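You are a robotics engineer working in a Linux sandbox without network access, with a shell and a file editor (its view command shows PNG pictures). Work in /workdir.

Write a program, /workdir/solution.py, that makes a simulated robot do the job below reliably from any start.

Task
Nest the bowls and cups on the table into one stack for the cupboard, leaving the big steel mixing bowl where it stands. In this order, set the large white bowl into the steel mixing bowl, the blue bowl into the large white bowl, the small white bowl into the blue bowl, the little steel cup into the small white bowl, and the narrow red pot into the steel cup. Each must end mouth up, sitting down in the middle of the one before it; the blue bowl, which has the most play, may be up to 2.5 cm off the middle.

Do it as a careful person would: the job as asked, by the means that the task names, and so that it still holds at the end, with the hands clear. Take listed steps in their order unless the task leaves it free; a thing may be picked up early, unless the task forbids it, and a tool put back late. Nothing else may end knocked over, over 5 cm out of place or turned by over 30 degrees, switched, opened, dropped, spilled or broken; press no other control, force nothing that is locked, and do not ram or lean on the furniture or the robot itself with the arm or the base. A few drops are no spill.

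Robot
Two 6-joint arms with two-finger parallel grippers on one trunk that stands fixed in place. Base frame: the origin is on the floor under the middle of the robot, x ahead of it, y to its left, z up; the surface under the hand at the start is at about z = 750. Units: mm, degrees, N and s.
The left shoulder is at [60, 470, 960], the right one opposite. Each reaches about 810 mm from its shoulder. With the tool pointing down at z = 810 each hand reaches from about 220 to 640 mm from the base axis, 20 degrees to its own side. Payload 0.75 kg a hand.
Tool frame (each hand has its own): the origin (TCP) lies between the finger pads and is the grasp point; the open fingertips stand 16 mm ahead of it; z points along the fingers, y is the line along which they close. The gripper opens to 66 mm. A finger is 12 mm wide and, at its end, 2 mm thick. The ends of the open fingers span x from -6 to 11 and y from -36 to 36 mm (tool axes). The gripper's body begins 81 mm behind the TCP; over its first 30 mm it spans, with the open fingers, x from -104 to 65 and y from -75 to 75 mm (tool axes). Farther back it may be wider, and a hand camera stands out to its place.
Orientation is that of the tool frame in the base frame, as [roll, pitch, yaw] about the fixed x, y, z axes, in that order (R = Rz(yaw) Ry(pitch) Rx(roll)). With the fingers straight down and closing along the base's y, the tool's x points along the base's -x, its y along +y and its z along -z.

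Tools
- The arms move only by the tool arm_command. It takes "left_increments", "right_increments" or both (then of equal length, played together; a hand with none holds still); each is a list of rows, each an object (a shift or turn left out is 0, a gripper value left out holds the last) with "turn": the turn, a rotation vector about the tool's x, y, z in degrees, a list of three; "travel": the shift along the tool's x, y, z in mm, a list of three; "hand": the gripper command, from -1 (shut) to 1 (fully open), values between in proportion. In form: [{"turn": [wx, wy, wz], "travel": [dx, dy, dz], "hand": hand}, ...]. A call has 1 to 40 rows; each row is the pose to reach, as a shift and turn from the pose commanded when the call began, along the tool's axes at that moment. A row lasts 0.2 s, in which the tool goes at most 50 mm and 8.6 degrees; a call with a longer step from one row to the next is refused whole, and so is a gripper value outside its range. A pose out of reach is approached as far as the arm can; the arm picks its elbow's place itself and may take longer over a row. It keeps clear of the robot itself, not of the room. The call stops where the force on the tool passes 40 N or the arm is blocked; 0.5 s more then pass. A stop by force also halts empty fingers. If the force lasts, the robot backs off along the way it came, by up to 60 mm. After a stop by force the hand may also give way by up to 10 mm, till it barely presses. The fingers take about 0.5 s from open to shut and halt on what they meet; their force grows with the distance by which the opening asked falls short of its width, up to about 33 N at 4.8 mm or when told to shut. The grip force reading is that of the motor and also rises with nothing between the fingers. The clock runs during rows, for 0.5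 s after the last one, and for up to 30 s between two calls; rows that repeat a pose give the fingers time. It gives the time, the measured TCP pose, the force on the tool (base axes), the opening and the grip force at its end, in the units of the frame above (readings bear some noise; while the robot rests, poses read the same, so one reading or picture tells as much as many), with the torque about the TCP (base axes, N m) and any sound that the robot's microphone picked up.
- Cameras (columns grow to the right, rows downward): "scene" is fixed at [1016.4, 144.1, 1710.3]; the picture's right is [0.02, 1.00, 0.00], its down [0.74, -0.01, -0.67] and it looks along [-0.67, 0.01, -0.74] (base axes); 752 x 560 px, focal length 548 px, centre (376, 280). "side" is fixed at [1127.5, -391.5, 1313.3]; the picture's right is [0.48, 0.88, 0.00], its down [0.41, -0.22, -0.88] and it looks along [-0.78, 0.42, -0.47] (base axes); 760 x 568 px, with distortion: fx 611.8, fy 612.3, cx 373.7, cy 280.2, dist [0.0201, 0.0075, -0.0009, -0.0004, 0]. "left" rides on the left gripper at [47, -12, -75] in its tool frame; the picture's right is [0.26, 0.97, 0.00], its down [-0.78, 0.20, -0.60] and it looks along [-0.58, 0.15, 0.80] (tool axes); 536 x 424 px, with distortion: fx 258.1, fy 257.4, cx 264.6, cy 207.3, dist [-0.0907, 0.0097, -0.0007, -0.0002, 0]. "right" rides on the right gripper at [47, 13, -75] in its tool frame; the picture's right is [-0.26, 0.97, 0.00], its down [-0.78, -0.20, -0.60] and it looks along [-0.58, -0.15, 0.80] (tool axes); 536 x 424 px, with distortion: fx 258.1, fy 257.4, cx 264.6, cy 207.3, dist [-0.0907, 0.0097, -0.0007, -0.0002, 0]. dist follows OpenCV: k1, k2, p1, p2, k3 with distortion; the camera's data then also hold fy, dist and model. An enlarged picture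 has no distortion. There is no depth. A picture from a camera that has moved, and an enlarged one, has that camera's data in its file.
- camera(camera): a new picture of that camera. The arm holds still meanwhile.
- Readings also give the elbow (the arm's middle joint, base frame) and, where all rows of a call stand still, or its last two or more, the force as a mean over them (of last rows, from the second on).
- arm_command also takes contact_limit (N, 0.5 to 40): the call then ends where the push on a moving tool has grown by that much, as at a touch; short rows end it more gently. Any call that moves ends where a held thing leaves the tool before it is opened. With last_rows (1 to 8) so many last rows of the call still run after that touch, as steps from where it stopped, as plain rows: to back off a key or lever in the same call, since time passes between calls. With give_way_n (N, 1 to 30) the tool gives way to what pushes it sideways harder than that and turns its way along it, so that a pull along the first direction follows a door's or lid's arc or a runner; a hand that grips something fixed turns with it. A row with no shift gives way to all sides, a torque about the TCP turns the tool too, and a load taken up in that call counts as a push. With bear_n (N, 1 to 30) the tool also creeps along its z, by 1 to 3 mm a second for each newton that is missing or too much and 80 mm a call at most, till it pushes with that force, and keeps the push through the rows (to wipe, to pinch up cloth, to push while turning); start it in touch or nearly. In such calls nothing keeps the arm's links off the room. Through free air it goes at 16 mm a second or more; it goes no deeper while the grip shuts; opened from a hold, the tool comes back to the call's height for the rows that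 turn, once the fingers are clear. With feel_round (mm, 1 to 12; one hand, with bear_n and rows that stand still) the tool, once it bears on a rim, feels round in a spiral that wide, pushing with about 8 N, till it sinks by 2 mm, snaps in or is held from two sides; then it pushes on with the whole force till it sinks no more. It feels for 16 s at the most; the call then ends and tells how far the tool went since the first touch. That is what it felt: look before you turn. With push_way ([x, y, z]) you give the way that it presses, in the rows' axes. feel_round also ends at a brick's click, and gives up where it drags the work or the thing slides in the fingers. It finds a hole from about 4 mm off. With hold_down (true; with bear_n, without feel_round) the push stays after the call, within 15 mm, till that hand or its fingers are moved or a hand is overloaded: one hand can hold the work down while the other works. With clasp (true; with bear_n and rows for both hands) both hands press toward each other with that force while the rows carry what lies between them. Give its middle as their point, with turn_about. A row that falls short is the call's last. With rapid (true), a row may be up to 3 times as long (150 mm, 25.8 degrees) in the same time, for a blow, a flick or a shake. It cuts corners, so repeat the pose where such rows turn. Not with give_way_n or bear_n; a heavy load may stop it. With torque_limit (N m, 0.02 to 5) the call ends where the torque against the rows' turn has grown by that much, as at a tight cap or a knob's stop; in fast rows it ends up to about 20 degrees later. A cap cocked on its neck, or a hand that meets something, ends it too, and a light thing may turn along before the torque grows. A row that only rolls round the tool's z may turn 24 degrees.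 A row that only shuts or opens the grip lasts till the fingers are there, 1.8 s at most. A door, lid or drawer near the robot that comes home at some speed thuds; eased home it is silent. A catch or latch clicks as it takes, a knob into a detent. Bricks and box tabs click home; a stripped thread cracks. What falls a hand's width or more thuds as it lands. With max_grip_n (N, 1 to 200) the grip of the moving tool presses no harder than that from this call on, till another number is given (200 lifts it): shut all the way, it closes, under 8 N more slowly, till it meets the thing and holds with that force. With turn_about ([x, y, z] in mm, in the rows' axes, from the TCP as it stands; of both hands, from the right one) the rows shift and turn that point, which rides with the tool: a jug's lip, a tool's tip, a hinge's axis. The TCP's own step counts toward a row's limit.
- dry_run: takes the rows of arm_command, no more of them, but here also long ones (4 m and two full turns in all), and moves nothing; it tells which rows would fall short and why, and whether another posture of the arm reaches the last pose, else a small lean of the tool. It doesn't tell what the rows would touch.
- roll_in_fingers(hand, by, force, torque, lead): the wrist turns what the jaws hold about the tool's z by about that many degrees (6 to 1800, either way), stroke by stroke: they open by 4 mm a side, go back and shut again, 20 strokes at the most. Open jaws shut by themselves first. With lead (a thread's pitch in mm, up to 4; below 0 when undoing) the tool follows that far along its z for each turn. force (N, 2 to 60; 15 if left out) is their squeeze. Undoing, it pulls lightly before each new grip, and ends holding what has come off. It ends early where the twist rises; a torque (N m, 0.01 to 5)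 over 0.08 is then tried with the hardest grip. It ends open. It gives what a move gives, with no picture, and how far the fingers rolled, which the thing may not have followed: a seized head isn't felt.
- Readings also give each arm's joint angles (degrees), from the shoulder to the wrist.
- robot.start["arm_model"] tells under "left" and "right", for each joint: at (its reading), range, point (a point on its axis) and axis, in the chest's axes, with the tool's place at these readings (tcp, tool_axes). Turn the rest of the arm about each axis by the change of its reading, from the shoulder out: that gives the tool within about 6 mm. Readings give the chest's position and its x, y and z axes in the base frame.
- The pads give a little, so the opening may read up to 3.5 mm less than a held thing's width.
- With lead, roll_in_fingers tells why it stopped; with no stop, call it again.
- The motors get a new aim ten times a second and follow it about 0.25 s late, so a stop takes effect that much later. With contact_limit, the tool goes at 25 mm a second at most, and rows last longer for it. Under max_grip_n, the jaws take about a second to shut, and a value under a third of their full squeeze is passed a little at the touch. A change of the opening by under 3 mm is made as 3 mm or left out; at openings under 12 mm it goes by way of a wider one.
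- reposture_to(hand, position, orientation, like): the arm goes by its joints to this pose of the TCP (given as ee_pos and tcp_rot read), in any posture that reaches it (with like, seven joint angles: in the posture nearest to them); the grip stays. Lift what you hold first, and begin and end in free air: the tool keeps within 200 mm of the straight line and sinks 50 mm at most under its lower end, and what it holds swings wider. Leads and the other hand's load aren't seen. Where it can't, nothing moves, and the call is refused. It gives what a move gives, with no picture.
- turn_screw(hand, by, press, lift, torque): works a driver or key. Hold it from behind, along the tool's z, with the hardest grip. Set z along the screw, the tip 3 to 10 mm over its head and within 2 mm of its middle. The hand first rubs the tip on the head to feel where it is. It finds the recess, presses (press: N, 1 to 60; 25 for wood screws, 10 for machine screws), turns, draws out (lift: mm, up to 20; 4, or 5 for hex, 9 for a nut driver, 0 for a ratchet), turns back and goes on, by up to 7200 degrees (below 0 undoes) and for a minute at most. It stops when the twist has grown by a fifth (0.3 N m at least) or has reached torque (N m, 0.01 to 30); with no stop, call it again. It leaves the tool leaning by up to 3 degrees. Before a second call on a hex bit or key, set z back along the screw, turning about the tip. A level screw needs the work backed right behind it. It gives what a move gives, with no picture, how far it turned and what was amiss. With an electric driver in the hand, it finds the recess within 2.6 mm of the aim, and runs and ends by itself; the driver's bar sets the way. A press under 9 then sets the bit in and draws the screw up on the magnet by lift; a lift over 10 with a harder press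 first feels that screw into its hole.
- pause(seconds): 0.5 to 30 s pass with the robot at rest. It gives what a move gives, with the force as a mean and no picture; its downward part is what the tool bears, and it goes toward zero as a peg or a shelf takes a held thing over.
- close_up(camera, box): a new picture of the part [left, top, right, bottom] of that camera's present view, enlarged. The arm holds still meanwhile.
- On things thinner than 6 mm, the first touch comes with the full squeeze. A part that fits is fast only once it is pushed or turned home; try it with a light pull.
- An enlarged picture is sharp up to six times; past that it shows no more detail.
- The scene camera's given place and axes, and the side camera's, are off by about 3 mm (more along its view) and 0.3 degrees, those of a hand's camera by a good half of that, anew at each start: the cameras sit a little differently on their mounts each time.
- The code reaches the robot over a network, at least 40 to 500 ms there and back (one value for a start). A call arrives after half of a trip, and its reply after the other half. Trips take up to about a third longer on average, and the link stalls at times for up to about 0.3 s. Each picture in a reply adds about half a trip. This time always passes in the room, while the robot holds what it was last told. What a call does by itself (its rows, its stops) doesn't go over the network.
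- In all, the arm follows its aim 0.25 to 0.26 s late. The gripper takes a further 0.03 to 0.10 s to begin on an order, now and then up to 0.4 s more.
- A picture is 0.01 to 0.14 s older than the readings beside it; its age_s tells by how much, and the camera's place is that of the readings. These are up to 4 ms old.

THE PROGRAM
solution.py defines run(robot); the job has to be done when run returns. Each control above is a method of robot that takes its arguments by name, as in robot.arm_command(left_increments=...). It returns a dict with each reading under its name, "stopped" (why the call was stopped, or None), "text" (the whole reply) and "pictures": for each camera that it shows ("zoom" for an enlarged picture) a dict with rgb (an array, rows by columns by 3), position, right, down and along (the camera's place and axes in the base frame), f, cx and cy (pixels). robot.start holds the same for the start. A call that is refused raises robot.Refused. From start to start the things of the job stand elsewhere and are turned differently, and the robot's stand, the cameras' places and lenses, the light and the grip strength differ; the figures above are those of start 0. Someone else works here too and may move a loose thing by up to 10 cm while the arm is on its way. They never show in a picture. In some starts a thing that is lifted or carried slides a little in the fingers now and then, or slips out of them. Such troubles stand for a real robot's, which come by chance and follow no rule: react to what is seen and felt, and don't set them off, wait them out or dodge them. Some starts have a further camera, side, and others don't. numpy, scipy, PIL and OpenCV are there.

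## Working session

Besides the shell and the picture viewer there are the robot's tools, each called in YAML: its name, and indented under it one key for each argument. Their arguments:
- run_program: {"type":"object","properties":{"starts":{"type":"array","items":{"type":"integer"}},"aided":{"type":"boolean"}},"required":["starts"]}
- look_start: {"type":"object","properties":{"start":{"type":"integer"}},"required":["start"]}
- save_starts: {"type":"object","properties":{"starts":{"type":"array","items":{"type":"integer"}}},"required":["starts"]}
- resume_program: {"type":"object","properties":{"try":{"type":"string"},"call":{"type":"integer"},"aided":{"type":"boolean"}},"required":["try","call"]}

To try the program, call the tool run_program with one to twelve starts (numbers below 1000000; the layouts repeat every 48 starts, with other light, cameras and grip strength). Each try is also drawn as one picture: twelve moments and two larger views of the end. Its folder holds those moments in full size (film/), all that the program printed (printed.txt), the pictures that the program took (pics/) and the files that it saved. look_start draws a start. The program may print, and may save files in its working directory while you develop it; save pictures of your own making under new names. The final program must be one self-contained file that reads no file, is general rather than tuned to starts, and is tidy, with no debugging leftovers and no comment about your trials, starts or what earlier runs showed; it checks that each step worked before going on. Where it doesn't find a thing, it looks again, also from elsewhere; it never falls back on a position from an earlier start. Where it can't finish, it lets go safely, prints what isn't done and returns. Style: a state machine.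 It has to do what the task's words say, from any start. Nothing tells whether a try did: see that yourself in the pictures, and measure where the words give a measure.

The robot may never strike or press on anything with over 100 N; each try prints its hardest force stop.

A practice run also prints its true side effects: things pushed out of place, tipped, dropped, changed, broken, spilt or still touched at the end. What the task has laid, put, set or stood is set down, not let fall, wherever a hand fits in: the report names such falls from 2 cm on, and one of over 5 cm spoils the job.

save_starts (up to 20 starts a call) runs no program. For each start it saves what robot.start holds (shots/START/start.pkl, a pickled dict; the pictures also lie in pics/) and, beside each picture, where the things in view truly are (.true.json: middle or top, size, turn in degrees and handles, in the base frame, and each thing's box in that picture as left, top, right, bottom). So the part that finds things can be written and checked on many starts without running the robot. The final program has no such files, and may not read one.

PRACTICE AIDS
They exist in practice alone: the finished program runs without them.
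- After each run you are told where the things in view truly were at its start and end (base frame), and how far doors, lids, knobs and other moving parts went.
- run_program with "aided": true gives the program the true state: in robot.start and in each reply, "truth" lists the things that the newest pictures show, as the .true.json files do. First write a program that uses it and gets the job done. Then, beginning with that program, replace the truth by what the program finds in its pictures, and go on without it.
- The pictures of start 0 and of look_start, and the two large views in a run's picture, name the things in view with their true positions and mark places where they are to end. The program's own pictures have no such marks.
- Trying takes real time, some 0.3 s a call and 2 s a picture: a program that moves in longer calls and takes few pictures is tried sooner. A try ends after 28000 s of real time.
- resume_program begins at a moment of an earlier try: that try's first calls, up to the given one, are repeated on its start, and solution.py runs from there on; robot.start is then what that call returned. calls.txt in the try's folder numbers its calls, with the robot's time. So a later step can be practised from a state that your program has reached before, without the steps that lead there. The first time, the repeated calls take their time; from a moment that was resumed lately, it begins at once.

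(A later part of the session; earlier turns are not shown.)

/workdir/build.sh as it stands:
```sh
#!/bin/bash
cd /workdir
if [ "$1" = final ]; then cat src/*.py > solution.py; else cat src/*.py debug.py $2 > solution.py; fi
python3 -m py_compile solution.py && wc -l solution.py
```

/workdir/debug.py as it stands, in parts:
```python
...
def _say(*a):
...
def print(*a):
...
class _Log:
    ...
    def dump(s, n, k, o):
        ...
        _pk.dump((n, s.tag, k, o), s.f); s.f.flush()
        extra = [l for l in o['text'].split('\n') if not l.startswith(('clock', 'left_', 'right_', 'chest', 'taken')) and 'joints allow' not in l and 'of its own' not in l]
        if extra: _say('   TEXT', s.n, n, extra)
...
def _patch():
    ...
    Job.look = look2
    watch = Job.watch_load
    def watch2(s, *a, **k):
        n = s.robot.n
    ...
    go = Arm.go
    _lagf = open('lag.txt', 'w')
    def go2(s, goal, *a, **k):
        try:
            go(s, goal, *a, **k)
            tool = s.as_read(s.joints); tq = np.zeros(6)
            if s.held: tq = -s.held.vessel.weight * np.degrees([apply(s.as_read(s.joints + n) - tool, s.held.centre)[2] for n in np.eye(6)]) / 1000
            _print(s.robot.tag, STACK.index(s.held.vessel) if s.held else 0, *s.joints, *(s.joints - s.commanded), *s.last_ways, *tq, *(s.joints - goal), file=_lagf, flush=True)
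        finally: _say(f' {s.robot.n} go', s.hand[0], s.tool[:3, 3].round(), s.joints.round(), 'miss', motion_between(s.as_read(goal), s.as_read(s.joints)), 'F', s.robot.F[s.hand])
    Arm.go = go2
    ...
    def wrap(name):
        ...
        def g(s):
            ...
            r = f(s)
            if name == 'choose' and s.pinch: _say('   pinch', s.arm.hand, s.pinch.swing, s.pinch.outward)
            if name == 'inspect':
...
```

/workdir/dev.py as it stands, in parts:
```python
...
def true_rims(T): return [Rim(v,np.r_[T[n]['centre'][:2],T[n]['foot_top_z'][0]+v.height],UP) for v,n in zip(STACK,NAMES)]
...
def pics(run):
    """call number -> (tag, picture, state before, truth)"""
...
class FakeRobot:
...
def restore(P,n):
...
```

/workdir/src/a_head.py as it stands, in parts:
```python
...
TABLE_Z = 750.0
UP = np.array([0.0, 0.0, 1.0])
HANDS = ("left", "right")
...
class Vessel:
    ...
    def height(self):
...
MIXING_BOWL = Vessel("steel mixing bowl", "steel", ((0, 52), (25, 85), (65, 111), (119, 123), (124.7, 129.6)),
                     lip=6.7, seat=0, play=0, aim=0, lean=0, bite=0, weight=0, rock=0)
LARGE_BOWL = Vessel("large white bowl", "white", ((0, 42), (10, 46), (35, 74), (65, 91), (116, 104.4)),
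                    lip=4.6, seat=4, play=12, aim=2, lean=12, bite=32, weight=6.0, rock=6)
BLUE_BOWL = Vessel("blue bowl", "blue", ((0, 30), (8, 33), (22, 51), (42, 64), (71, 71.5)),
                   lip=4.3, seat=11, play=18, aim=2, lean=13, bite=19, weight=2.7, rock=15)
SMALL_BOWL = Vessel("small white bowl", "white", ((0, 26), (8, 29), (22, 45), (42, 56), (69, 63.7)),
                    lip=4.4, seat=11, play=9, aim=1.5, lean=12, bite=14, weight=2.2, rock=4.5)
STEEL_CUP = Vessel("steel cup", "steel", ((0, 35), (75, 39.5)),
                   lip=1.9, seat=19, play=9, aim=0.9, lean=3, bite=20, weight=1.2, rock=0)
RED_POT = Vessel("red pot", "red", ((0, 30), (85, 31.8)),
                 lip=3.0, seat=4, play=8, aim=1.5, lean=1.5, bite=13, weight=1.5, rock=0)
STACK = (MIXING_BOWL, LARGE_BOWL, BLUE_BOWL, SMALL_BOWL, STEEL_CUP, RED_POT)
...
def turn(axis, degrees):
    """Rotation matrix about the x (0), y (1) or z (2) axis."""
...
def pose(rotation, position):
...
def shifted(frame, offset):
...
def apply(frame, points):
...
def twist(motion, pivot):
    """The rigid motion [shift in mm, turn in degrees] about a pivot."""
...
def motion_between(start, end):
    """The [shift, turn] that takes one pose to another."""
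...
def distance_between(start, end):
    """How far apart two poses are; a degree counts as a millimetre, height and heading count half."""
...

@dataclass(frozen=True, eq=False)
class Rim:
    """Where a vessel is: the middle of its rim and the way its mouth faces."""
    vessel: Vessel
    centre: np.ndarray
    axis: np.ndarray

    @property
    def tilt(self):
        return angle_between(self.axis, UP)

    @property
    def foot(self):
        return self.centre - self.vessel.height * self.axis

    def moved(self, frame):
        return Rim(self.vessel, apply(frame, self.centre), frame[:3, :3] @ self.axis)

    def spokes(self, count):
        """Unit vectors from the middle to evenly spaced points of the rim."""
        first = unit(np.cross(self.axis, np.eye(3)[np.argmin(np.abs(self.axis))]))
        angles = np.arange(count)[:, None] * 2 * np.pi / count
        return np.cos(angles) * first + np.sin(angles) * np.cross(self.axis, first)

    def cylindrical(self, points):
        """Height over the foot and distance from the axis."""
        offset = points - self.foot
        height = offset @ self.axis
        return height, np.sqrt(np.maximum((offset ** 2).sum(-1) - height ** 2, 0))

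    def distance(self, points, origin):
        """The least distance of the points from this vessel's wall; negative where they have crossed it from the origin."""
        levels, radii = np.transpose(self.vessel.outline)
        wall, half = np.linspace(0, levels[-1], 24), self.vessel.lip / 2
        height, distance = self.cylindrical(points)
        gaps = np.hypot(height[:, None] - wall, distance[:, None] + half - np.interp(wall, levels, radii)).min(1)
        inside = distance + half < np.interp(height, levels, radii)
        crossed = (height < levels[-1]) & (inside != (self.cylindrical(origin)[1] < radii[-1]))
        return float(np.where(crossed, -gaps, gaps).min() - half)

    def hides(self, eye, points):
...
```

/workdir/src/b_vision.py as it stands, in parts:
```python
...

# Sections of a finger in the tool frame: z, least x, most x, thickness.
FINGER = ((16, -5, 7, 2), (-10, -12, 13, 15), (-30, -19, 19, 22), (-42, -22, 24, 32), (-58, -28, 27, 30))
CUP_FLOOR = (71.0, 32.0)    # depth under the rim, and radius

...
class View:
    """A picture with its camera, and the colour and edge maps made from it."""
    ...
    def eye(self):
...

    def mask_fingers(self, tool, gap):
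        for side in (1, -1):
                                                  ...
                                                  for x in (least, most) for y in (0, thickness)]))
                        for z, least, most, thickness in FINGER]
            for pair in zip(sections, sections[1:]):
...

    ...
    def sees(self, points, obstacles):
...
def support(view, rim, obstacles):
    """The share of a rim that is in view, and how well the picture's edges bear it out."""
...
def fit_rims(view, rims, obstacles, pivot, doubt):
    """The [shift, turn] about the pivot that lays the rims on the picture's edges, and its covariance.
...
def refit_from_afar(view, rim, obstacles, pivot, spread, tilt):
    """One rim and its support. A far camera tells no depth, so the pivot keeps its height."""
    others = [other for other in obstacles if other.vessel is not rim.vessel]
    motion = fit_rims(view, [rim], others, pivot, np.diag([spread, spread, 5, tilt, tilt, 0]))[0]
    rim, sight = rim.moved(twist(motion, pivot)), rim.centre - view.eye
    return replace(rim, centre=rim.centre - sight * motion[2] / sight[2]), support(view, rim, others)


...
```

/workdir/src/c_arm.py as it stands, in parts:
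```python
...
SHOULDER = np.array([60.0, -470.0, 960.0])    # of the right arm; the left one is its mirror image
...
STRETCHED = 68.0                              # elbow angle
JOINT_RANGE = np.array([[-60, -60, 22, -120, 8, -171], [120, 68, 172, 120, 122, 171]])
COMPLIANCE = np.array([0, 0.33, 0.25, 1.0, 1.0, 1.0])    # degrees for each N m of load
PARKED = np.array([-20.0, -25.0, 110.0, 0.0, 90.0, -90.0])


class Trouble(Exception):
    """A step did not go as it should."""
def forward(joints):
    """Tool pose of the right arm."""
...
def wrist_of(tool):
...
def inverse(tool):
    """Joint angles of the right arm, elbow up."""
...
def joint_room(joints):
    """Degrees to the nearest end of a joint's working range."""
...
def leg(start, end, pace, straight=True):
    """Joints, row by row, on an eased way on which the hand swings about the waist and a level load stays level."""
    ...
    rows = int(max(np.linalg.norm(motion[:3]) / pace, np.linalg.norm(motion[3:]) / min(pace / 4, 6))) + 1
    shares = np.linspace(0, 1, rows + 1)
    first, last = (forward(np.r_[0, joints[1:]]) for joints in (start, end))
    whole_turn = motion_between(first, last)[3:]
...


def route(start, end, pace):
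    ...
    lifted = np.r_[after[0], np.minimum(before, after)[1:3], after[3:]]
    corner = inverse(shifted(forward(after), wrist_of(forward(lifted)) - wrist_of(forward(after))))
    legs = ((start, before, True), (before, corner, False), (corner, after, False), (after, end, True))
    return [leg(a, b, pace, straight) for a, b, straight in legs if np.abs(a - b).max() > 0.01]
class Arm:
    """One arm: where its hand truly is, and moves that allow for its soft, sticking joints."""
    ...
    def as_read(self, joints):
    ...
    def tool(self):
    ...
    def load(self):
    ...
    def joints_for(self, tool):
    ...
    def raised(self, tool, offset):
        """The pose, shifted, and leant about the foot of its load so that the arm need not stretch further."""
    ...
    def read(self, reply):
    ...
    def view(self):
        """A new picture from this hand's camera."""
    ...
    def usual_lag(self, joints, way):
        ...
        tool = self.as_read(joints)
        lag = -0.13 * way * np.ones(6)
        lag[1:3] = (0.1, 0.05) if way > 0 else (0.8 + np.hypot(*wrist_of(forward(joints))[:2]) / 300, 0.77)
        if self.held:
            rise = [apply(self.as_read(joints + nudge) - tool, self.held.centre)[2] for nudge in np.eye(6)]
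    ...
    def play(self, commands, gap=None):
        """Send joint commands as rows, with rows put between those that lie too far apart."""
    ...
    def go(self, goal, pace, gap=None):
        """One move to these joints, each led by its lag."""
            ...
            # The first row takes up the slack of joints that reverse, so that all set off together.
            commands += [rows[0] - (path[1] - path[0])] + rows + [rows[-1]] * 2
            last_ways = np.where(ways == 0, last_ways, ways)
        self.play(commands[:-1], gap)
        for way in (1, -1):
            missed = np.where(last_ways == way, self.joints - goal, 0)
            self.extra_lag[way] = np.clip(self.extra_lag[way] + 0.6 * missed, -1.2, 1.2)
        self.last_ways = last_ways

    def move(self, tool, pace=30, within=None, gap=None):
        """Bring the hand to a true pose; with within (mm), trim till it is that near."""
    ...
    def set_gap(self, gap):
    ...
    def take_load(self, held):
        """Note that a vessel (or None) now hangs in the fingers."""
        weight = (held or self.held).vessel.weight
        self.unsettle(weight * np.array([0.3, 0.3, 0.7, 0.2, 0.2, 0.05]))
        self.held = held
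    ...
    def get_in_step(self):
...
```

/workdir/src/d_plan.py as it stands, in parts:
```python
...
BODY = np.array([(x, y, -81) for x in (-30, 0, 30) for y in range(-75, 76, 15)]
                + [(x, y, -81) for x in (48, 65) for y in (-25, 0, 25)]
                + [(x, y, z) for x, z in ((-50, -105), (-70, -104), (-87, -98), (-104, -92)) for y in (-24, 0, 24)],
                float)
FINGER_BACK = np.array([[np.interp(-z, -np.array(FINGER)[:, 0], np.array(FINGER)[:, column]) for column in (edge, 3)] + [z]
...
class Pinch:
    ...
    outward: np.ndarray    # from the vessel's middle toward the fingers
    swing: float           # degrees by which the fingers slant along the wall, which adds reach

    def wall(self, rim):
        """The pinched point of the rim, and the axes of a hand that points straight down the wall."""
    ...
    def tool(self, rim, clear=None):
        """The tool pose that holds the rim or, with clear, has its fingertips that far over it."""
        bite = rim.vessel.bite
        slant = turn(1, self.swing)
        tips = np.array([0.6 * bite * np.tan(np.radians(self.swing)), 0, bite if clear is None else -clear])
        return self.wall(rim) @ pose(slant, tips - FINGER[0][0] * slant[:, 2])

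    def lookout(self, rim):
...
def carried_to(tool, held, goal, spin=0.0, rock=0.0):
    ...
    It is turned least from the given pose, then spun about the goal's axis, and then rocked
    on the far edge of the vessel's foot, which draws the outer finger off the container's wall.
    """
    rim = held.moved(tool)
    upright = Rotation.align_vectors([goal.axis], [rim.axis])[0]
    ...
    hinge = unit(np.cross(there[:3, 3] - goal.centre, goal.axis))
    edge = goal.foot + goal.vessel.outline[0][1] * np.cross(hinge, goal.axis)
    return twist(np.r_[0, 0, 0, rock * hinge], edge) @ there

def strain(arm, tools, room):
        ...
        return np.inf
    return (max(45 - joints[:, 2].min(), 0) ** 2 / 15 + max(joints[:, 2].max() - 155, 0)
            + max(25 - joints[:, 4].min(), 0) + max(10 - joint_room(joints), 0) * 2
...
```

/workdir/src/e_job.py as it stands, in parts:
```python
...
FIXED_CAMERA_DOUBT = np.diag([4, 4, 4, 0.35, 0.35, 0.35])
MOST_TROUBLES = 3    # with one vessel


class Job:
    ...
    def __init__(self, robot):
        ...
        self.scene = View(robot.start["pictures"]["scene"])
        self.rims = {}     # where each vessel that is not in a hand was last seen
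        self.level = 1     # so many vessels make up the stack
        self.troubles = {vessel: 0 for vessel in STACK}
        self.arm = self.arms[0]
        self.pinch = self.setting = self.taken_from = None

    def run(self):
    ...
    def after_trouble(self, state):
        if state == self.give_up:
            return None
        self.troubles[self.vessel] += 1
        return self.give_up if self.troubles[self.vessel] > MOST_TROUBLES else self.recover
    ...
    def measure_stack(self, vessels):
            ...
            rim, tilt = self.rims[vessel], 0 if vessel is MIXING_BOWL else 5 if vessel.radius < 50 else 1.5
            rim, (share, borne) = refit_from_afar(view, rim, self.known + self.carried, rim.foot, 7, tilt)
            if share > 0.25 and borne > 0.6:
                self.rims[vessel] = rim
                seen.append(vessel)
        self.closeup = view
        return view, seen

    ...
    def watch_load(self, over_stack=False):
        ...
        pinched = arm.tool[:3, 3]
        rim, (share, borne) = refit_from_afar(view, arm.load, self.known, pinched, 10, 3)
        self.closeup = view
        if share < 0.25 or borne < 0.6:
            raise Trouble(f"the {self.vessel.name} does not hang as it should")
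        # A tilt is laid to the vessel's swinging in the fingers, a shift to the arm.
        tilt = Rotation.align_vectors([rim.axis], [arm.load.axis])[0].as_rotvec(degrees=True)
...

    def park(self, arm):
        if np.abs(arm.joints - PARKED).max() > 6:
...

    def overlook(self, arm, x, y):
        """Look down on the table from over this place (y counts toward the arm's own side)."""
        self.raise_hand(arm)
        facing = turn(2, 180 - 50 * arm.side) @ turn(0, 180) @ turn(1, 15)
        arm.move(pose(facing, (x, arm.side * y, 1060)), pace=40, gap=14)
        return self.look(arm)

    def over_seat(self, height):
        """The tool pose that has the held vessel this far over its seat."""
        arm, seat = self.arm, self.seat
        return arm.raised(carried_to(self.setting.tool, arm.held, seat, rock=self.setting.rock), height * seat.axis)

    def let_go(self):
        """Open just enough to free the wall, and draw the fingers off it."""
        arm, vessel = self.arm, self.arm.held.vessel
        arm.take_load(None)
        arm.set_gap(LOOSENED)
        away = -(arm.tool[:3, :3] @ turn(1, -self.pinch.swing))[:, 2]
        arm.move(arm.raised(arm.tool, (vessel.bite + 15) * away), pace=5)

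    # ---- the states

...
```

```bash
cd /workdir && python3 mont.py 3 500 runs/011_start2/v003_prepare.jpg runs/011_start2/v007_prepare.jpg shots/2/pics/000_right.png
```

```text
(no output)
```

View /tmp/m.jpg

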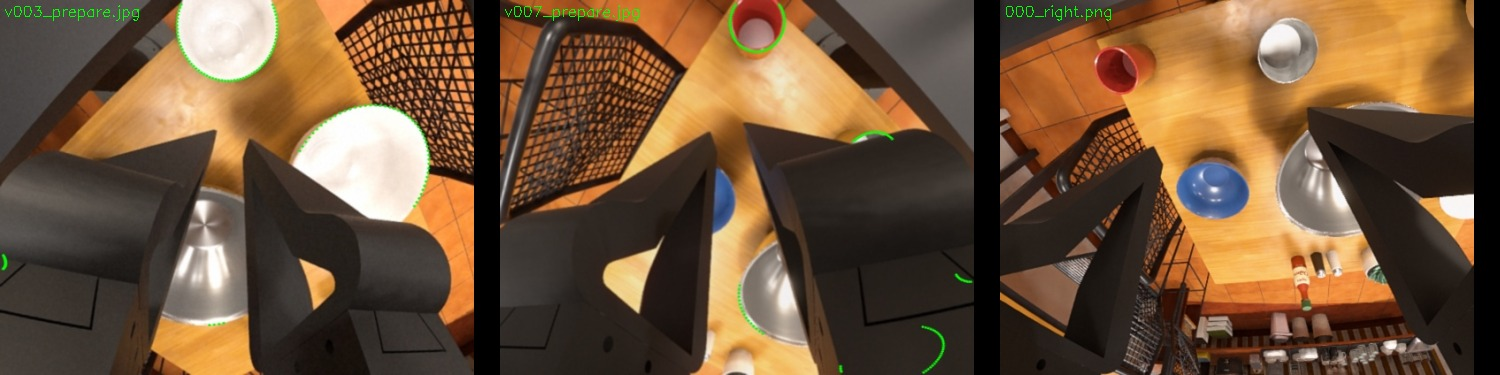

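```bash
cd /workdir && python3 - <<'EOF'
import re
p='src/b_vision.py'; s=open(p).read()
s=s.replace("""CUP_FLOOR = (71.0""","""CARRIAGE = (-72, -28, 24, 45)
CUP_FLOOR = (71.0""")
s=s.replace("for z, least, most, thickness in FINGER]","for z, least, most, thickness in (*FINGER, CARRIAGE)]")
s=s.replace("# Sections of a finger in the tool frame","# Sections of a finger, and of what bears it, in the tool frame")
open(p,'w').write(s)
EOF
python3 - <<'EOF'
from dev import *
P=pics('runs/011_start2'); ims=[]
for n in (3,7,11,39,25,56):
    job,arm=restore(P,n); v=arm.view(); im=v.rgb[:,:,::-1].copy(); im[v.clear==0]+=(0,50,0); cv2.imwrite(f'/tmp/k{n:02d}.jpg',im.clip(0,255))
for h in HANDS:
    r=FakeRobot(P); r.pic=P['start_'+h]; arm=Arm(r,h); v=arm.view(); im=v.rgb[:,:,::-1].copy(); im[v.clear==0]+=(0,50,0); cv2.imwrite(f'/tmp/k{h}.jpg',im.clip(0,255))
class R: pass
s,T=load(2); r=R(); r.start=s; arm=Arm(r,'right'); rims=true_rims(T)
L=[[45,0,80,0,95,45],[25,10,70,0,100,25],[60,15,65,0,90,-30],[45,20,65,0,80,45],[15,-15,100,0,90,15]]
for x in range(700,160,-50):
    line=f'{x} '
    for j in L:
        arm.joints=np.array(j,float); v=View(s['pictures']['right']); v.frame=arm.tool@arm.camera_mount; v.mask_fingers(arm.tool,66)
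        P=np.array([(x,y,825.) for y in range(450,-451,-50)])
        line+=''.join('#' if a else '.' for a in v.sees(P,[]))+'   '
    print(line)
print([forward(np.array(j,float))[:3,3].round() for j in L])
EOF
python3 mont.py 4 400 /tmp/k*.jpg
```

```text
700 ...........#######.   .............######   .......####........   .........######....   ...............####   
650 ...........#######.   ..............#####   #......#####.......   ..##.....#####.....   ...............####   
600 ...........######..   ..............#####   ##.....######......   ..#####..####......   ...............####   
550 ...........######..   ........####..####.   ####....#####......   ...##########...###   ................###   
500 .....###....####...   ........###########   ######..#####......   ...###############.   ..........###...###   
450 .....###########..#   .........##########   ############.......   .....############..   ..........#########   
400 ......#############   ...........########   ############.......   ..........######...   ..........#########   
350 ......#############   ................###   ############.......   ..............#....   ............#######   
300 ..........#########   ...................   ###########........   ...................   .................##   
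250 ..............#####   ...................   ###########........   ...................   ...................   
200 .................##   ...................   ####....###........   ...................   ...................   
[array([ 324., -206., 1113.]), array([ 429., -298., 1097.]), array([ 293.,  -67., 1090.]), array([ 420., -110., 1055.]), array([ 346., -393., 1092.])][ WARN:0@0.742] global loadsave.cpp:1063 imwrite_ Unsupported depth image for selected encoder is fallbacked to CV_8U.
```

View /tmp/m.jpg

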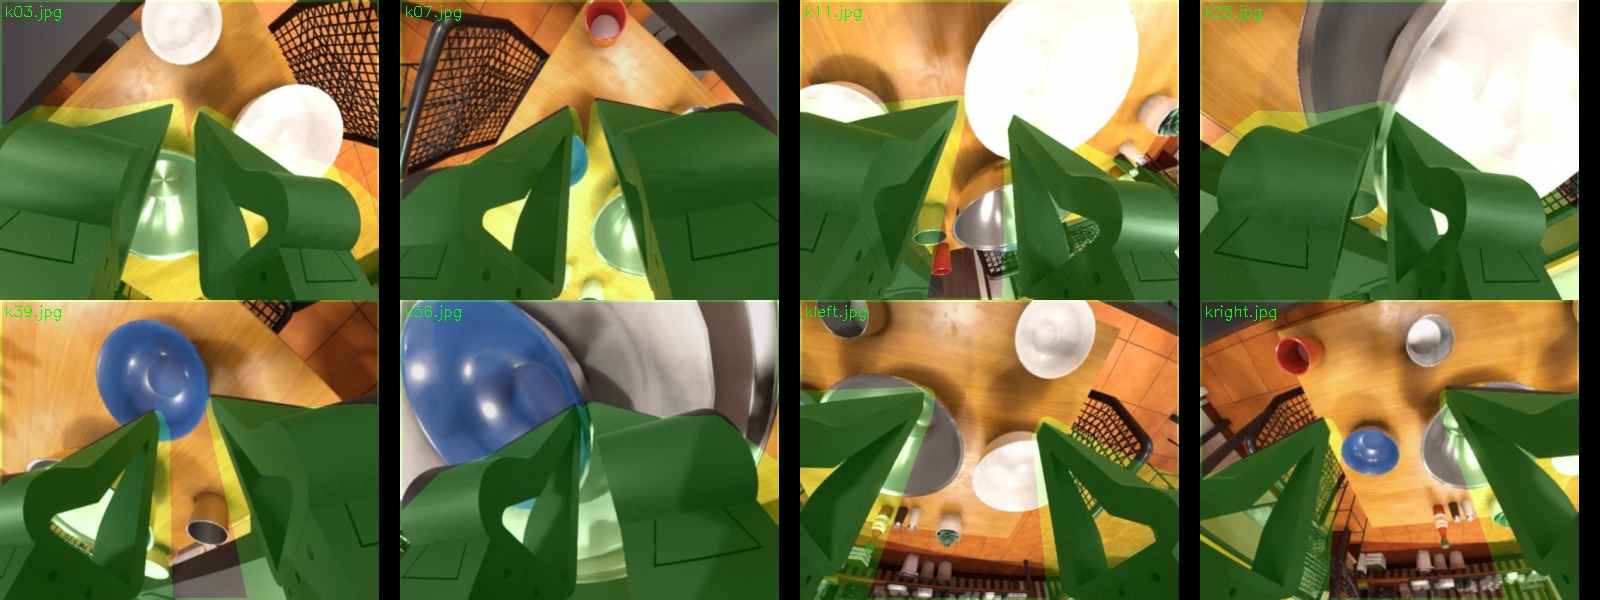

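```bash
cd /workdir && cp -r src src_v1 && python3 - <<'EOF'
def edit(p, pairs):
    s=open(p).read()
    for a,b in pairs:
        assert s.count(a)==1,(p,a,s.count(a))
        s=s.replace(a,b)
    open(p,'w').write(s)

edit('src/a_head.py',[
("lean=12, bite=32, weight=6.0, rock=6)","lean=12, bite=35, weight=6.0, rock=9)"),
("lean=13, bite=19, weight=2.7, rock=15)","lean=13, bite=25, weight=2.7, rock=18)"),
("lean=12, bite=14, weight=2.2, rock=4.5)","lean=12, bite=22, weight=2.2, rock=7.5)"),
("lean=3, bite=20,","lean=3, bite=24,"),
("lean=1.5, bite=13,","lean=1.5, bite=17,"),
])

edit('src/b_vision.py',[
('''    """One rim and its support. A far camera tells no depth, so the pivot keeps its height."""
    others = [other for other in obstacles if other.vessel is not rim.vessel]
    motion = fit_rims(view, [rim], others, pivot, np.diag([spread, spread, 5, tilt, tilt, 0]))[0]
    rim, sight = rim.moved(twist(motion, pivot)), rim.centre - view.eye
    return replace(rim, centre=rim.centre - sight * motion[2] / sight[2]), support(view, rim, others)
''','''    """One rim (None if the picture doesn't bear it out), and by how much its size makes it seem higher.

    A far camera tells little of depth, so the pivot keeps its height.
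    """
    others = [other for other in obstacles if other.vessel is not rim.vessel]
    for scale in (1, 3):
        motion = fit_rims(view, [rim], others, pivot, np.diag(np.r_[spread, spread, 5, scale * np.r_[tilt, tilt, 0]]))[0]
        found = rim.moved(twist(motion, pivot))
        share, borne = support(view, found, others)
        if share > 0.25 and borne > 0.6:
            return view.along_sight(found, -motion[2]), motion[2]
    return None, 0.0
'''),
('''    def mask_fingers(self, tool, gap):''','''    def along_sight(self, rim, rise):
        """The rim that lies this much higher and shows at the same place."""
        sight = rim.centre - self.eye
        return replace(rim, centre=rim.centre + sight * rise / sight[2])

    def mask_fingers(self, tool, gap):'''),
])

edit('src/c_arm.py',[
("COMPLIANCE = np.array([0, 0.33, 0.25, 1.0, 1.0, 1.0])","COMPLIANCE = np.array([0, 0.25, 0.13, 1.0, 0.55, 2.0])"),
("PARKED = np.array([-20.0, -25.0, 110.0, 0.0, 90.0, -90.0])\n",
 "PARKED = np.array([-20.0, -25.0, 110.0, 0.0, 90.0, -90.0])\nOVERLOOKS = np.array([[48, 0, 80, 0, 102, 48], [45, 20, 65, 0, 88, 45], [60, 15, 65, 0, 95, -30], [25, 10, 70, 0, 100, 25]], float)\n"),
("    shares = np.linspace(0, 1, rows + 1)\n","    shares = np.minimum(np.arange(rows + 2) / (rows + 0.15), 1)\n"),
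("""    corner = inverse(shifted(forward(after), wrist_of(forward(lifted)) - wrist_of(forward(after))))
""","""    corner = inverse(shifted(forward(after), wrist_of(forward(lifted)) - wrist_of(forward(after)))).clip(*JOINT_RANGE)
"""),
("""        lag = -0.13 * way * np.ones(6)
        lag[1:3] = (0.1, 0.05) if way > 0 else (0.8 + np.hypot(*wrist_of(forward(joints))[:2]) / 300, 0.77)
""","""        lag, reach = -0.19 * way * np.ones(6), np.hypot(*wrist_of(forward(joints))[:2])
        lag[1:3] = (reach / 700 - 0.38, 0) if way > 0 else (reach / 190 + 0.1, 0.8)
"""),
("""            commands += [rows[0] - (path[1] - path[0])] + rows + [rows[-1]] * 2
            last_ways = np.where(ways == 0, last_ways, ways)
        self.play(commands[:-1], gap)
""","""            commands += [rows[0] - (path[1] - path[0])] + rows
            last_ways = np.where(ways == 0, last_ways, ways)
        if goal[2] < STRETCHED:
            # The last row eases the shoulder's pull against its friction; it stays where it is.
            lag[1] = (ahead + back)[1] / 2
            commands.append(goal - lag)
        self.play(commands, gap)
"""),
("self.extra_lag[way] + 0.6 * missed, -1.2, 1.2)","self.extra_lag[way] + 0.35 * missed, -0.6, 0.6)"),
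("        self.last_ways = last_ways\n",""),
])

edit('src/d_plan.py',[
("""                + [(x, y, -81) for x in (48, 65) for y in (-25, 0, 25)]
                + [(x, y, z) for x, z in ((-50, -105), (-70, -104), (-87, -98), (-104, -92)) for y in (-24, 0, 24)],
                float)""","""                + [(x, y, z) for x, z in ((54, -70), (65, -84), (-50, -105), (-70, -104), (-87, -98), (-104, -92))
                   for y in (-22, 0, 22)], float)"""),
("""    swing: float           # degrees by which the fingers slant along the wall, which adds reach
""","""    swing: float           # degrees by which the fingers slant along the wall, which adds reach
    bite: float
"""),
("""        bite = rim.vessel.bite
        slant = turn(1, self.swing)
        tips = np.array([0.6 * bite * np.tan(np.radians(self.swing)), 0, bite if clear is None else -clear])
""","""        slant = turn(1, self.swing)
        tips = np.array([0.6 * self.bite * np.tan(np.radians(self.swing)), 0, self.bite if clear is None else -clear])
"""),
("""    on the far edge of the vessel's foot, which draws the outer finger off the container's wall.
""","""    on the far edge of the vessel's foot, which draws the outer finger off the container's wall.
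    The foot is set short of the middle by as much as it slides when the vessel rocks back.
"""),
("""    edge = goal.foot + goal.vessel.outline[0][1] * np.cross(hinge, goal.axis)
""","""    edge = goal.foot + goal.vessel.outline[0][1] * np.cross(hinge, goal.axis) + 20 * goal.axis
"""),
])
s=open('src/d_plan.py').read()
s=s[:s.index("@dataclass(frozen=True, eq=False)\nclass Setting")]+'''@dataclass(frozen=True, eq=False)
class Setting:
    """A way to set a held vessel on its seat."""
    cost: float
    tool: np.ndarray
    rock: float
    short: float    # mm that it has to stop over the seat, where the hand fits in no further


def plan_setting(arm, tool, held, seat, rims):
    """The best setting, or None."""
    options, vessel = [], seat.vessel
    for short in (0, 5, 10):
        for spin in range(-180, 180, 8):
            for rock in np.linspace(0, vessel.rock, 7 if vessel.rock else 1):
                there = shifted(carried_to(tool, held, seat, spin, rock), short * seat.axis)
                poses = [there, shifted(there, entry_height(vessel) / 3 * seat.axis)]
                if joint_room(arm.joints_for(poses[1])) < 0:
                    break
                roll = abs(arm.joints_for(there)[5] + 90)
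                cost = strain(arm, poses, clearance(there, rims, LOOSENED)) + roll / 10 + rock + 16 * short
                if np.isfinite(cost):
                    options.append(Setting(cost, there, rock, short))
        if any(setting.cost < 16 * (short + 5) for setting in options):
            break
    return min(options, key=lambda setting: setting.cost, default=None)


def pinch_options(arm, swing, bite, rim, seat, others):
    """Costs and pinches, round the rim, that take the vessel to its seat."""
    vessel, outward = rim.vessel, seat.spokes(1)[0]
    sample = Pinch(arm, outward, swing, bite).tool(seat)
    drooping = seat.moved(twist(np.r_[0, 0, 0, min(vessel.weight, 3) * np.cross(outward, seat.axis)], sample[:3, 3]))
    setting = plan_setting(arm, sample, drooping.moved(np.linalg.inv(sample)), seat, others)
    if setting is None:
        return
    final = arm.joints_for(setting.tool)
    cost = setting.cost + 0.7 * abs(swing - (24 if vessel.radius < 50 else 0)) + 8 * (vessel.bite - bite)
    for outward in rim.spokes(36):
        pinch = Pinch(arm, outward, swing, bite)
        tool = pinch.tool(rim)
        joints = arm.joints_for(tool)
        if joint_room(joints) >= 0:
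            total = (cost + strain(arm, [tool, pinch.tool(rim, clear=30)], clearance(tool, others, OPENING))
                     + abs(final[5] - joints[5]) / 30)
            if np.isfinite(total) and joint_room(leg(joints, final, 60)) >= 0:
                yield total, pinch


def plan_pinch(arms, rim, seat, rims):
    """The best way to take this vessel to its seat, or None. It bites less deep only where room is short."""
    others = [other for other in rims if other.vessel is not rim.vessel]
    near = [arm for arm in arms if np.linalg.norm((rim.centre * [1, -arm.side, 1] - SHOULDER)[:2]) < 780]
    options = [(np.inf, None)]
    for bite in (rim.vessel.bite, rim.vessel.bite - 6):
        options += [option for arm in near for swing in range(0, 43, 6)
                    for option in pinch_options(arm, swing, bite, rim, seat, others)]
        cost, pinch = min(options, key=lambda option: option[0])
        if cost < 70:
            break
    return pinch
'''
open('src/d_plan.py','w').write(s)
EOF
cat > t_plan.py <<'EOF'
from dev import *
import time
class R: pass
off=np.array([float(x) for x in os.environ.get('OFF','0,0').split(',')]+[0])
for i in map(int,sys.argv[1:]):
    s,T=load(i); r=R(); r.start=s; arms=[Arm(r,h) for h in HANDS]; rims=true_rims(T); rims[0]=replace(rims[0],centre=rims[0].centre+off); t=time.time(); out=f'{i} {rims[0].centre[:2]}\n'
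    for k in range(1,6):
        seat=seat_in(rims[k-1],STACK[k]); p=plan_pinch(arms,rims[k],seat,rims); oth=rims[:k]+rims[k+1:]
        if not p: out+=f'   {k} NONE\n'
        else:
            tool=p.tool(rims[k]); 
            w=p.wall(rims[k]); droop=rims[k].moved(twist(np.r_[0,0,0,(3 if k<4 else 1)*np.cross(p.outward,UP)],tool[:3,3]))
            S=plan_setting(p.arm,tool,droop.moved(np.linalg.inv(tool)),seat,oth)
            out+=f'   {k} {p.arm.hand[0]} sw{p.swing} b{p.bite} {p.arm.joints_for(tool).astype(int)} cl{np.round(clearance(tool,oth,30))} -> '+(f'{p.arm.joints_for(S.tool).astype(int)} cl{np.round(clearance(S.tool,oth,13))} rock{S.rock:.1f} sh{S.short} c{S.cost:.0f}\n' if S else 'NO SETTING\n')
        rims[k]=seat
    import re; print(re.sub(' +',' ',out),round(time.time()-t,1),end=' | ')
EOF
python3 t_plan.py 1 5 26 40; OFF=15,15 python3 t_plan.py 26;
```

```text
1 [480. 50.]
 1 l sw0 b35 [ 18 12 118 0 36 -91] cl[90. 91.] -> [ 44 31 81 0 59 -93] cl[57. 10.] rock7.5 sh0 c8
 2 r sw18 b25 [ 25 25 108 0 24 -141] cl[ 52. 144.] -> [ 50 58 36 -11 70 -136] cl[28. 10.] rock15.0 sh0 c29
 3 l sw0 b22 [ 30 -1 148 21 26 -158] cl[ 45. 181.] -> [ 45 38 72 0 61 -88] cl[44. 8.] rock7.5 sh0 c9
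 4 l sw18 b24 [ 67 26 104 -24 44 -84] cl[32. 55.] -> [ 50 42 65 -18 66 -92] cl[39. 11.] rock0.0 sh0 c2
 5 l sw24 b17 [ 79 40 76 -27 60 -87] cl[ 31. 114.] -> [ 52 42 61 -24 70 -91] cl[47. 8.] rock0.0 sh0 c3
 15.8 | 5 [530. 0.]
 1 l sw0 b35 [ 23 22 103 0 42 -86] cl[90. 89.] -> [ 44 46 54 0 71 -93] cl[57. 10.] rock7.5 sh0 c8
 2 r sw18 b25 [ 19 28 103 -3 26 -135] cl[ 52. 137.] -> [ 45 56 39 -12 70 -131] cl[28. 10.] rock15.0 sh0 c24
 3 l sw0 b22 [ 34 4 140 15 26 -139] cl[ 56. 198.] -> [ 45 58 35 0 78 -86] cl[44. 8.] rock7.5 sh0 c19
 4 l sw24 b24 [ 62 28 102 -14 26 -145] cl[31. 68.] -> [ 47 53 44 -18 64 -121] cl[27. 10.] rock0.0 sh0 c6
 5 r sw24 b17 [ 39 14 122 -1 66 0] cl[ 62. 227.] -> [ 45 52 42 -10 62 -146] cl[47. 8.] rock0.0 sh0 c10
 13.2 | 26 [580. 0.]
 1 l sw0 b35 [ 20 29 90 0 48 -89] cl[90. 70.] -> [ 42 56 36 0 78 -87] cl[53. 6.] rock6.0 sh0 c25
 2 r sw30 b25 [ 24 33 98 -41 26 -88] cl[ 49. 125.] -> [ 41 62 32 -13 58 -156] cl[9. 9.] rock18.0 sh0 c92
 3 l sw24 b16 [ 52 37 85 -14 80 0] cl[31. 96.] -> [ 42 59 34 -13 64 -128] cl[25. 5.] rock7.5 sh0 c48
 4 r sw30 b24 [ 53 36 90 -21 26 -138] cl[32. 33.] -> [ 41 60 33 -10 56 -151] cl[14. 9.] rock0.0 sh0 c48
 5 r sw36 b17 [43 35 89 0 90 3] cl[ 74. 168.] -> [ 42 54 43 -11 47 -155] cl[21. 7.] rock0.0 sh0 c24
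 11.6 | 40 [530. 50.]
 1 l sw0 b35 [ 16 19 107 1 41 -94] cl[90. 70.] -> [ 42 38 69 0 64 -87] cl[57. 10.] rock7.5 sh0 c8
 2 r sw30 b25 [ 33 30 103 -47 28 -74] cl[ 49. 125.] -> [ 48 62 32 -16 60 -149] cl[9. 9.] rock18.0 sh0 c91
 3 l sw0 b22 [ 41 5 139 -10 24 -58] cl[ 46. 137.] -> [ 42 46 57 0 68 -87] cl[44. 8.] rock7.5 sh0 c9
 4 l sw24 b24 [ 64 47 66 -9 88 -13] cl[34. 65.] -> [ 48 50 51 -24 71 -92] cl[27. 10.] rock0.0 sh0 c4
 5 l sw24 b17 [ 68 57 43 -7 55 -157] cl[ 55. 104.] -> [ 48 50 46 -23 74 -100] cl[47. 8.] rock0.0 sh0 c4
 9.8 | 26 [595. 15.]
 1 l sw0 b35 [ 20 29 90 0 48 -89] cl[90. 70.] -> [ 40 56 35 0 78 -89] cl[53. 6.] rock6.0 sh0 c26
 2 r sw36 b19 [ 37 47 70 -39 73 -42] cl[36. 89.] -> [ 42 65 26 -17 56 -152] cl[12. 14.] rock18.0 sh5 c189
 3 l sw24 b16 [ 50 40 79 -10 84 6] cl[30. 78.] -> [ 41 60 33 -13 65 -127] cl[25. 5.] rock7.5 sh0 c51
 4 l sw30 b24 [ 54 37 88 -21 27 -138] cl[38. 36.] -> [ 41 61 32 -13 59 -143] cl[14. 9.] rock0.0 sh0 c52
 5 r sw42 b17 [43 39 85 0 96 3] cl[ 72. 187.] -> [ 42 57 40 -16 42 -151] cl[12. 6.] rock0.0 sh0 c55
 11.4 | 
```

```bash
cd /workdir && cat > ed.py <<'EOF'
def edit(p, pairs):
    s=open(p).read()
    for a,b in pairs:
        assert s.count(a)==1,(p,a,s.count(a))
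        s=s.replace(a,b)
    open(p,'w').write(s)
def tail(p, marker, text):
    s=open(p).read(); open(p,'w').write(s[:s.index(marker)]+text)
EOF
python3 - <<'EOF'
from ed import *
edit('src/d_plan.py',[("max(45 - joints[:, 2].min(), 0) ** 2 / 15","max(51 - joints[:, 2].min(), 0) ** 2 / 15"),("0.7 * abs(swing","0.5 * abs(swing")])
edit('src/e_job.py',[
("MOST_TROUBLES = 3    # with one vessel\n","MOST_TROUBLES = 8    # with one vessel\nMOST_RESEATS = 4\nMOST_TILT = 7.0      # degrees, of a vessel that has just been set in\n"),
("""        self.rims = {}     # where each vessel that is not in a hand was last seen
        self.level = 1     # so many vessels make up the stack
        self.troubles = {vessel: 0 for vessel in STACK}
        self.arm = self.arms[0]
        self.pinch = self.setting = self.taken_from = None
""","""        self.seeming_rise = 0.0    # by so much the scene camera shows the large bowl too high
        self.rims = {}             # where each vessel that is not in a hand was last seen
        self.homes = {}            # where on the table each was taken from
        self.level = 1             # so many vessels make up the stack
        self.troubles, self.reseats = {vessel: 0 for vessel in STACK}, 0
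        self.arm, self.pinch, self.setting = self.arms[0], None, None
        self.making_way = False    # the vessel in hand comes out, so that one under it can be set right
"""),
("""            rim, (share, borne) = refit_from_afar(view, rim, self.known + self.carried, rim.foot, 7, tilt)
            if share > 0.25 and borne > 0.6:
                self.rims[vessel] = rim
                seen.append(vessel)
        self.closeup = view
""","""            rim = refit_from_afar(view, rim, self.known + self.carried, rim.foot, 7, tilt)[0]
            if rim:
                self.rims[vessel] = rim
                seen.append(vessel)
"""),
("""        rim, (share, borne) = refit_from_afar(view, arm.load, self.known, pinched, 10, 3)
        self.closeup = view
        if share < 0.25 or borne < 0.6:
            raise Trouble(f"the {self.vessel.name} does not hang as it should")
""","""        rim, rise = refit_from_afar(view, arm.load, self.known, pinched, 10, 3)
        if rim is None:
            raise Trouble(f"the {self.vessel.name} does not hang as it should")
        if self.vessel is LARGE_BOWL:
            rim = view.along_sight(rim, rise - self.seeming_rise)
"""),
('''    def overlook(self, arm, x, y):
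        """Look down on the table from over this place (y counts toward the arm's own side)."""
        self.raise_hand(arm)
        facing = turn(2, 180 - 50 * arm.side) @ turn(0, 180) @ turn(1, 15)
        arm.move(pose(facing, (x, arm.side * y, 1060)), pace=40, gap=14)
        return self.look(arm)
''','''    def overlook(self, arm, joints):
        """Look down on the table from this posture, with the fingers out of the way, and park again."""
        self.raise_hand(arm)
        arm.go(joints, 40, gap=66)
        view, seen = self.look(arm)
        self.park(arm)
        return view, seen
'''),
("""        return arm.raised(carried_to(self.setting.tool, arm.held, seat, rock=self.setting.rock), height * seat.axis)
""","""        seated = carried_to(setting.tool, arm.held, seat, rock=setting.rock)
        return arm.raised(shifted(seated, setting.short * seat.axis), height * seat.axis)
"""),
("        arm, seat = self.arm, self.seat\n","        arm, seat, setting = self.arm, self.seat, self.setting\n"),
("        arm, vessel = self.arm, self.arm.held.vessel\n","        arm = self.arm\n"),
("(vessel.bite + 15) * away","(self.pinch.bite + 15) * away"),
])
tail('src/e_job.py','    # ---- the states','''    def misfit(self):
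        """The lowest vessel of the stack that does not sit upright in the middle of the one under it, or None."""
        for container, vessel in zip(STACK, STACK[1:self.level]):
            rim, on_top = self.rims[vessel], vessel is STACK[self.level - 1] and vessel is not RED_POT
            off = self.rims[container].cylindrical((rim.centre + rim.foot) / 2)[1]
            if off > vessel.play or rim.tilt > (1 if on_top else 1.5) * MOST_TILT:
                return vessel
        return None

    # ---- the states

    def prepare(self):
        """Let each hand find out where it truly is, and take both out of the scene camera's way."""
        self.search_table(self.scene)
        for arm in self.arms:
            self.overlook(arm, OVERLOOKS[0])
        return self.survey

    def survey(self):
        """Find every vessel, from the room's cameras or else from the hands."""
        for camera in self.fixed_cameras:
            if camera == "scene" or len(self.rims) < len(STACK):
                self.search_table(self.look_from_room(camera)[0])
        if self.vessel in self.homes and self.vessel not in self.rims:
            self.rims[self.vessel] = self.seat
            if self.measure_stack([self.vessel])[1]:
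                self.level += 1
                return self.inspect
            del self.rims[self.vessel]
        for joints in OVERLOOKS:
            for arm in self.arms:
                if len(self.rims) < len(STACK):
                    self.search_table(self.overlook(arm, joints)[0])
        for vessel in STACK[:self.level + 1]:
            if vessel not in self.rims:
                self.troubles[self.vessel] += MOST_TROUBLES // 2
                raise Trouble(f"the {vessel.name} is nowhere to be seen")
        return self.choose

    def choose(self):
        """Pick the hand and the pinch for the next vessel."""
        rim = self.rims[self.vessel]
        if self.vessel is LARGE_BOWL:
            self.seeming_rise = refit_from_afar(self.look_closely([rim]), rim, self.known, rim.centre, 7, 0.3)[1]
        self.pinch = plan_pinch(self.arms, rim, self.seat, self.known)
        if self.pinch is None:
            raise Trouble(f"no hand can bring the {self.vessel.name} to the stack")
        self.arm = self.pinch.arm
        return self.approach

    def approach(self):
        """Bring the open fingers astride the wall, looking again at each stage."""
        arm, pinch, vessel = self.arm, self.pinch, self.vessel
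        planned = self.rims[vessel].centre
        arm.move(pinch.lookout(self.rims[vessel]), pace=40, gap=OPENING)
        for clear in (16, None, None, None, None):
            if vessel not in self.look(arm)[1]:
                del self.rims[vessel]
            if vessel not in self.rims or np.linalg.norm(self.rims[vessel].centre - planned) > 20:
                raise Trouble(f"the {vessel.name} is not where it was")
            goal = pinch.tool(self.rims[vessel], clear)
            miss = motion_between(arm.tool, goal)
            if np.linalg.norm(miss[:3]) < 3 and abs(miss[2]) < 1.8:
                break
            arm.move(goal, pace=12 if clear is None else 20, within=1.8 if clear is None else 4)
        if distance_between(arm.tool, goal) > 4:
            raise Trouble(f"the fingers do not get astride the wall of the {vessel.name}")
        return self.grip

    def grip(self):
        """Shut the fingers; the opening that is left tells that the wall is between them."""
        arm, rim = self.arm, self.rims.pop(self.vessel)
        if self.rims[MIXING_BOWL].cylindrical(rim.centre)[1] > MIXING_BOWL.radius:
            self.homes[self.vessel] = rim
        arm.take_load(rim.moved(np.linalg.inv(arm.tool)))
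        arm.set_gap(0)
        self.look(arm)
        return self.lift

    def lift(self):
        """Raise the vessel to carrying height and see how it hangs."""
        self.raise_load()
        self.watch_load()
        return self.put_back if self.making_way else self.carry

    def carry(self):
        """Bring the vessel over the stack, in a way that leaves the hand room to set it in."""
        arm = self.arm
        self.setting = plan_setting(arm, arm.tool, arm.held, self.seat, self.known)
        if self.setting is None:
            self.making_way = True
            raise Trouble(f"the {self.vessel.name} cannot be set in as it is held")
        arm.move(self.over_seat(CARRY_Z - self.seat.foot[2]), pace=25)
        return self.lower

    def lower(self):
        """Go down the container's axis by stages, centring at each."""
        arm = self.arm
        self.look_from_room()
        self.look(arm)
        for height, pace, within in ((entry_height(self.vessel), 15, 3), (6, 6, self.vessel.aim)):
            for _ in range(3):
                if distance_between(self.over_seat(0), self.setting.tool) > 10:
                    raise Trouble("the stack or the load has shifted")
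                arm.move(self.over_seat(height), pace, within)
                self.watch_load(over_stack=True)
                if distance_between(arm.tool, self.over_seat(height)) < 1.5 * within:
                    break
        return self.release

    def release(self):
        """Set the vessel down, and let go once it is seen to have got there."""
        arm = self.arm
        for depth in (3, 6):
            arm.move(self.over_seat(-depth), pace=4)
            self.look(arm)
            if motion_between(self.over_seat(0), arm.tool)[2] < depth + 1:
                self.rims[self.vessel] = self.seat
                self.level += 1
                self.let_go()
                return self.inspect
        raise Trouble(f"the {self.vessel.name} does not go down on its seat")

    def put_back(self):
        """Set the held vessel down on a free place that a vessel has been taken from."""
        arm, vessel = self.arm, self.vessel
        places = [Rim(vessel, rim.foot + vessel.height * UP, UP) for rim in [self.homes[vessel], *self.homes.values()]
                  if rim.vessel.radius >= vessel.radius and all(
                      other.cylindrical(rim.centre)[1] > other.vessel.radius + vessel.radius for other in self.known)]
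        settings = (plan_setting(arm, arm.tool, arm.held, place, self.known) for place in places)
        tool = next((setting.tool for setting in settings if setting), self.pinch.tool(self.homes[vessel]))
        self.raise_load()
        for height, pace in ((CARRY_Z - TABLE_Z, 25), (15, 15), (-3, 4)):
            arm.move(arm.raised(tool, height * UP), pace)
            self.look(arm)
        self.let_go()
        return self.inspect

    def inspect(self):
        """With the hands clear, measure the stack. A vessel that does not sit right is taken up again."""
        for arm in self.arms:
            self.park(arm)
        self.look_from_room()
        top, self.making_way = STACK[self.level - 1], False
        if top not in self.measure_stack(STACK[:self.level])[1] and top is not MIXING_BOWL:
            if top not in self.overlook(self.arm, OVERLOOKS[1])[1]:
                del self.rims[top]
                self.level -= 1
                raise Trouble(f"the {top.name} is not in the stack")
        misfit = self.misfit()
        if misfit and self.reseats < MOST_RESEATS:
            seat = seat_in(self.rims[STACK[self.level - 2]], top)
            if plan_pinch(self.arms, self.rims[top], seat, self.known):
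                print(f"the {misfit.name} does not sit right; taking the {top.name} up again")
                self.level, self.reseats, self.making_way = self.level - 1, self.reseats + 1, misfit is not top
        if self.level == len(STACK):
            return self.report
        return self.choose if self.vessel in self.rims else self.survey

    def recover(self):
        """Go on with what is still in the fingers; else clear the hands and look at everything anew."""
        arm = self.arm
        arm.read(self.robot.pause(seconds=1))
        if arm.held and arm.pinching:
            return self.lift if self.troubles[self.vessel] % 3 else self.put_back
        if arm.gap < LOOSENED + 4:
            self.let_go()
        for arm in self.arms:
            self.park(arm)
        return self.inspect if MIXING_BOWL in self.rims else self.survey

    def give_up(self):
        """Set down what is held and take the hands clear."""
        if self.arm.held and self.arm.pinching:
            self.put_back()
        elif self.arm.gap < LOOSENED + 4:
            self.let_go()
        for arm in self.arms:
            self.park(arm)
        return self.report

    def report(self):
        left, misfit = STACK[self.level:], self.misfit()
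        if left:
            print("Not done: not in the stack: " + ", ".join(vessel.name for vessel in left))
        if misfit:
            print(f"Not done: the {misfit.name} does not sit upright in the middle of the vessel under it")
        if not left and not misfit:
            print("Done: all five are nested in the steel mixing bowl")


def run(robot):
    Job(robot).run()
''')
edit('src/e_job.py',[
("""        if state == self.give_up:
            return None
""","""        if state == self.give_up:
            return self.report
"""),
("    def park(self, arm):","""    def raise_load(self):
        arm = self.arm
        if arm.load.foot[2] < CARRY_Z - 5:
            arm.move(arm.raised(arm.tool, (CARRY_Z - arm.load.foot[2]) * UP), pace=14)
        arm.get_in_step()

    def park(self, arm):"""),
])
edit('src/c_arm.py',[("        weight = (held or self.held).vessel.weight\n","        weight = sum(rim.vessel.weight for rim in (held, self.held) if rim)\n")])
edit('debug.py',[
("""    watch = Job.watch_load
""","""    lc = Job.look_closely
    def lc2(s, *a, **k):
        s.closeup = lc(s, *a, **k); return s.closeup
    Job.look_closely = lc2
    watch = Job.watch_load
"""),
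("""    _lagf = open('lag.txt', 'w')
""",""),
("""            tool = s.as_read(s.joints); tq = np.zeros(6)
            if s.held: tq = -s.held.vessel.weight * np.degrees([apply(s.as_read(s.joints + n) - tool, s.held.centre)[2] for n in np.eye(6)]) / 1000
            _print(s.robot.tag, STACK.index(s.held.vessel) if s.held else 0, *s.joints, *(s.joints - s.commanded), *s.last_ways, *tq, *(s.joints - goal), file=_lagf, flush=True)
""",""),
("s.pinch.swing, s.pinch.outward)","s.pinch.swing, s.pinch.bite, s.pinch.outward)\n            if name == 'carry': _say('   setting', round(s.setting.cost), s.setting.rock, s.setting.short)"),
("'chest', 'taken'))","'chest', 'taken', 'stops so far'))"),
])
EOF
./build.sh
```

```text
1394 solution.py
```

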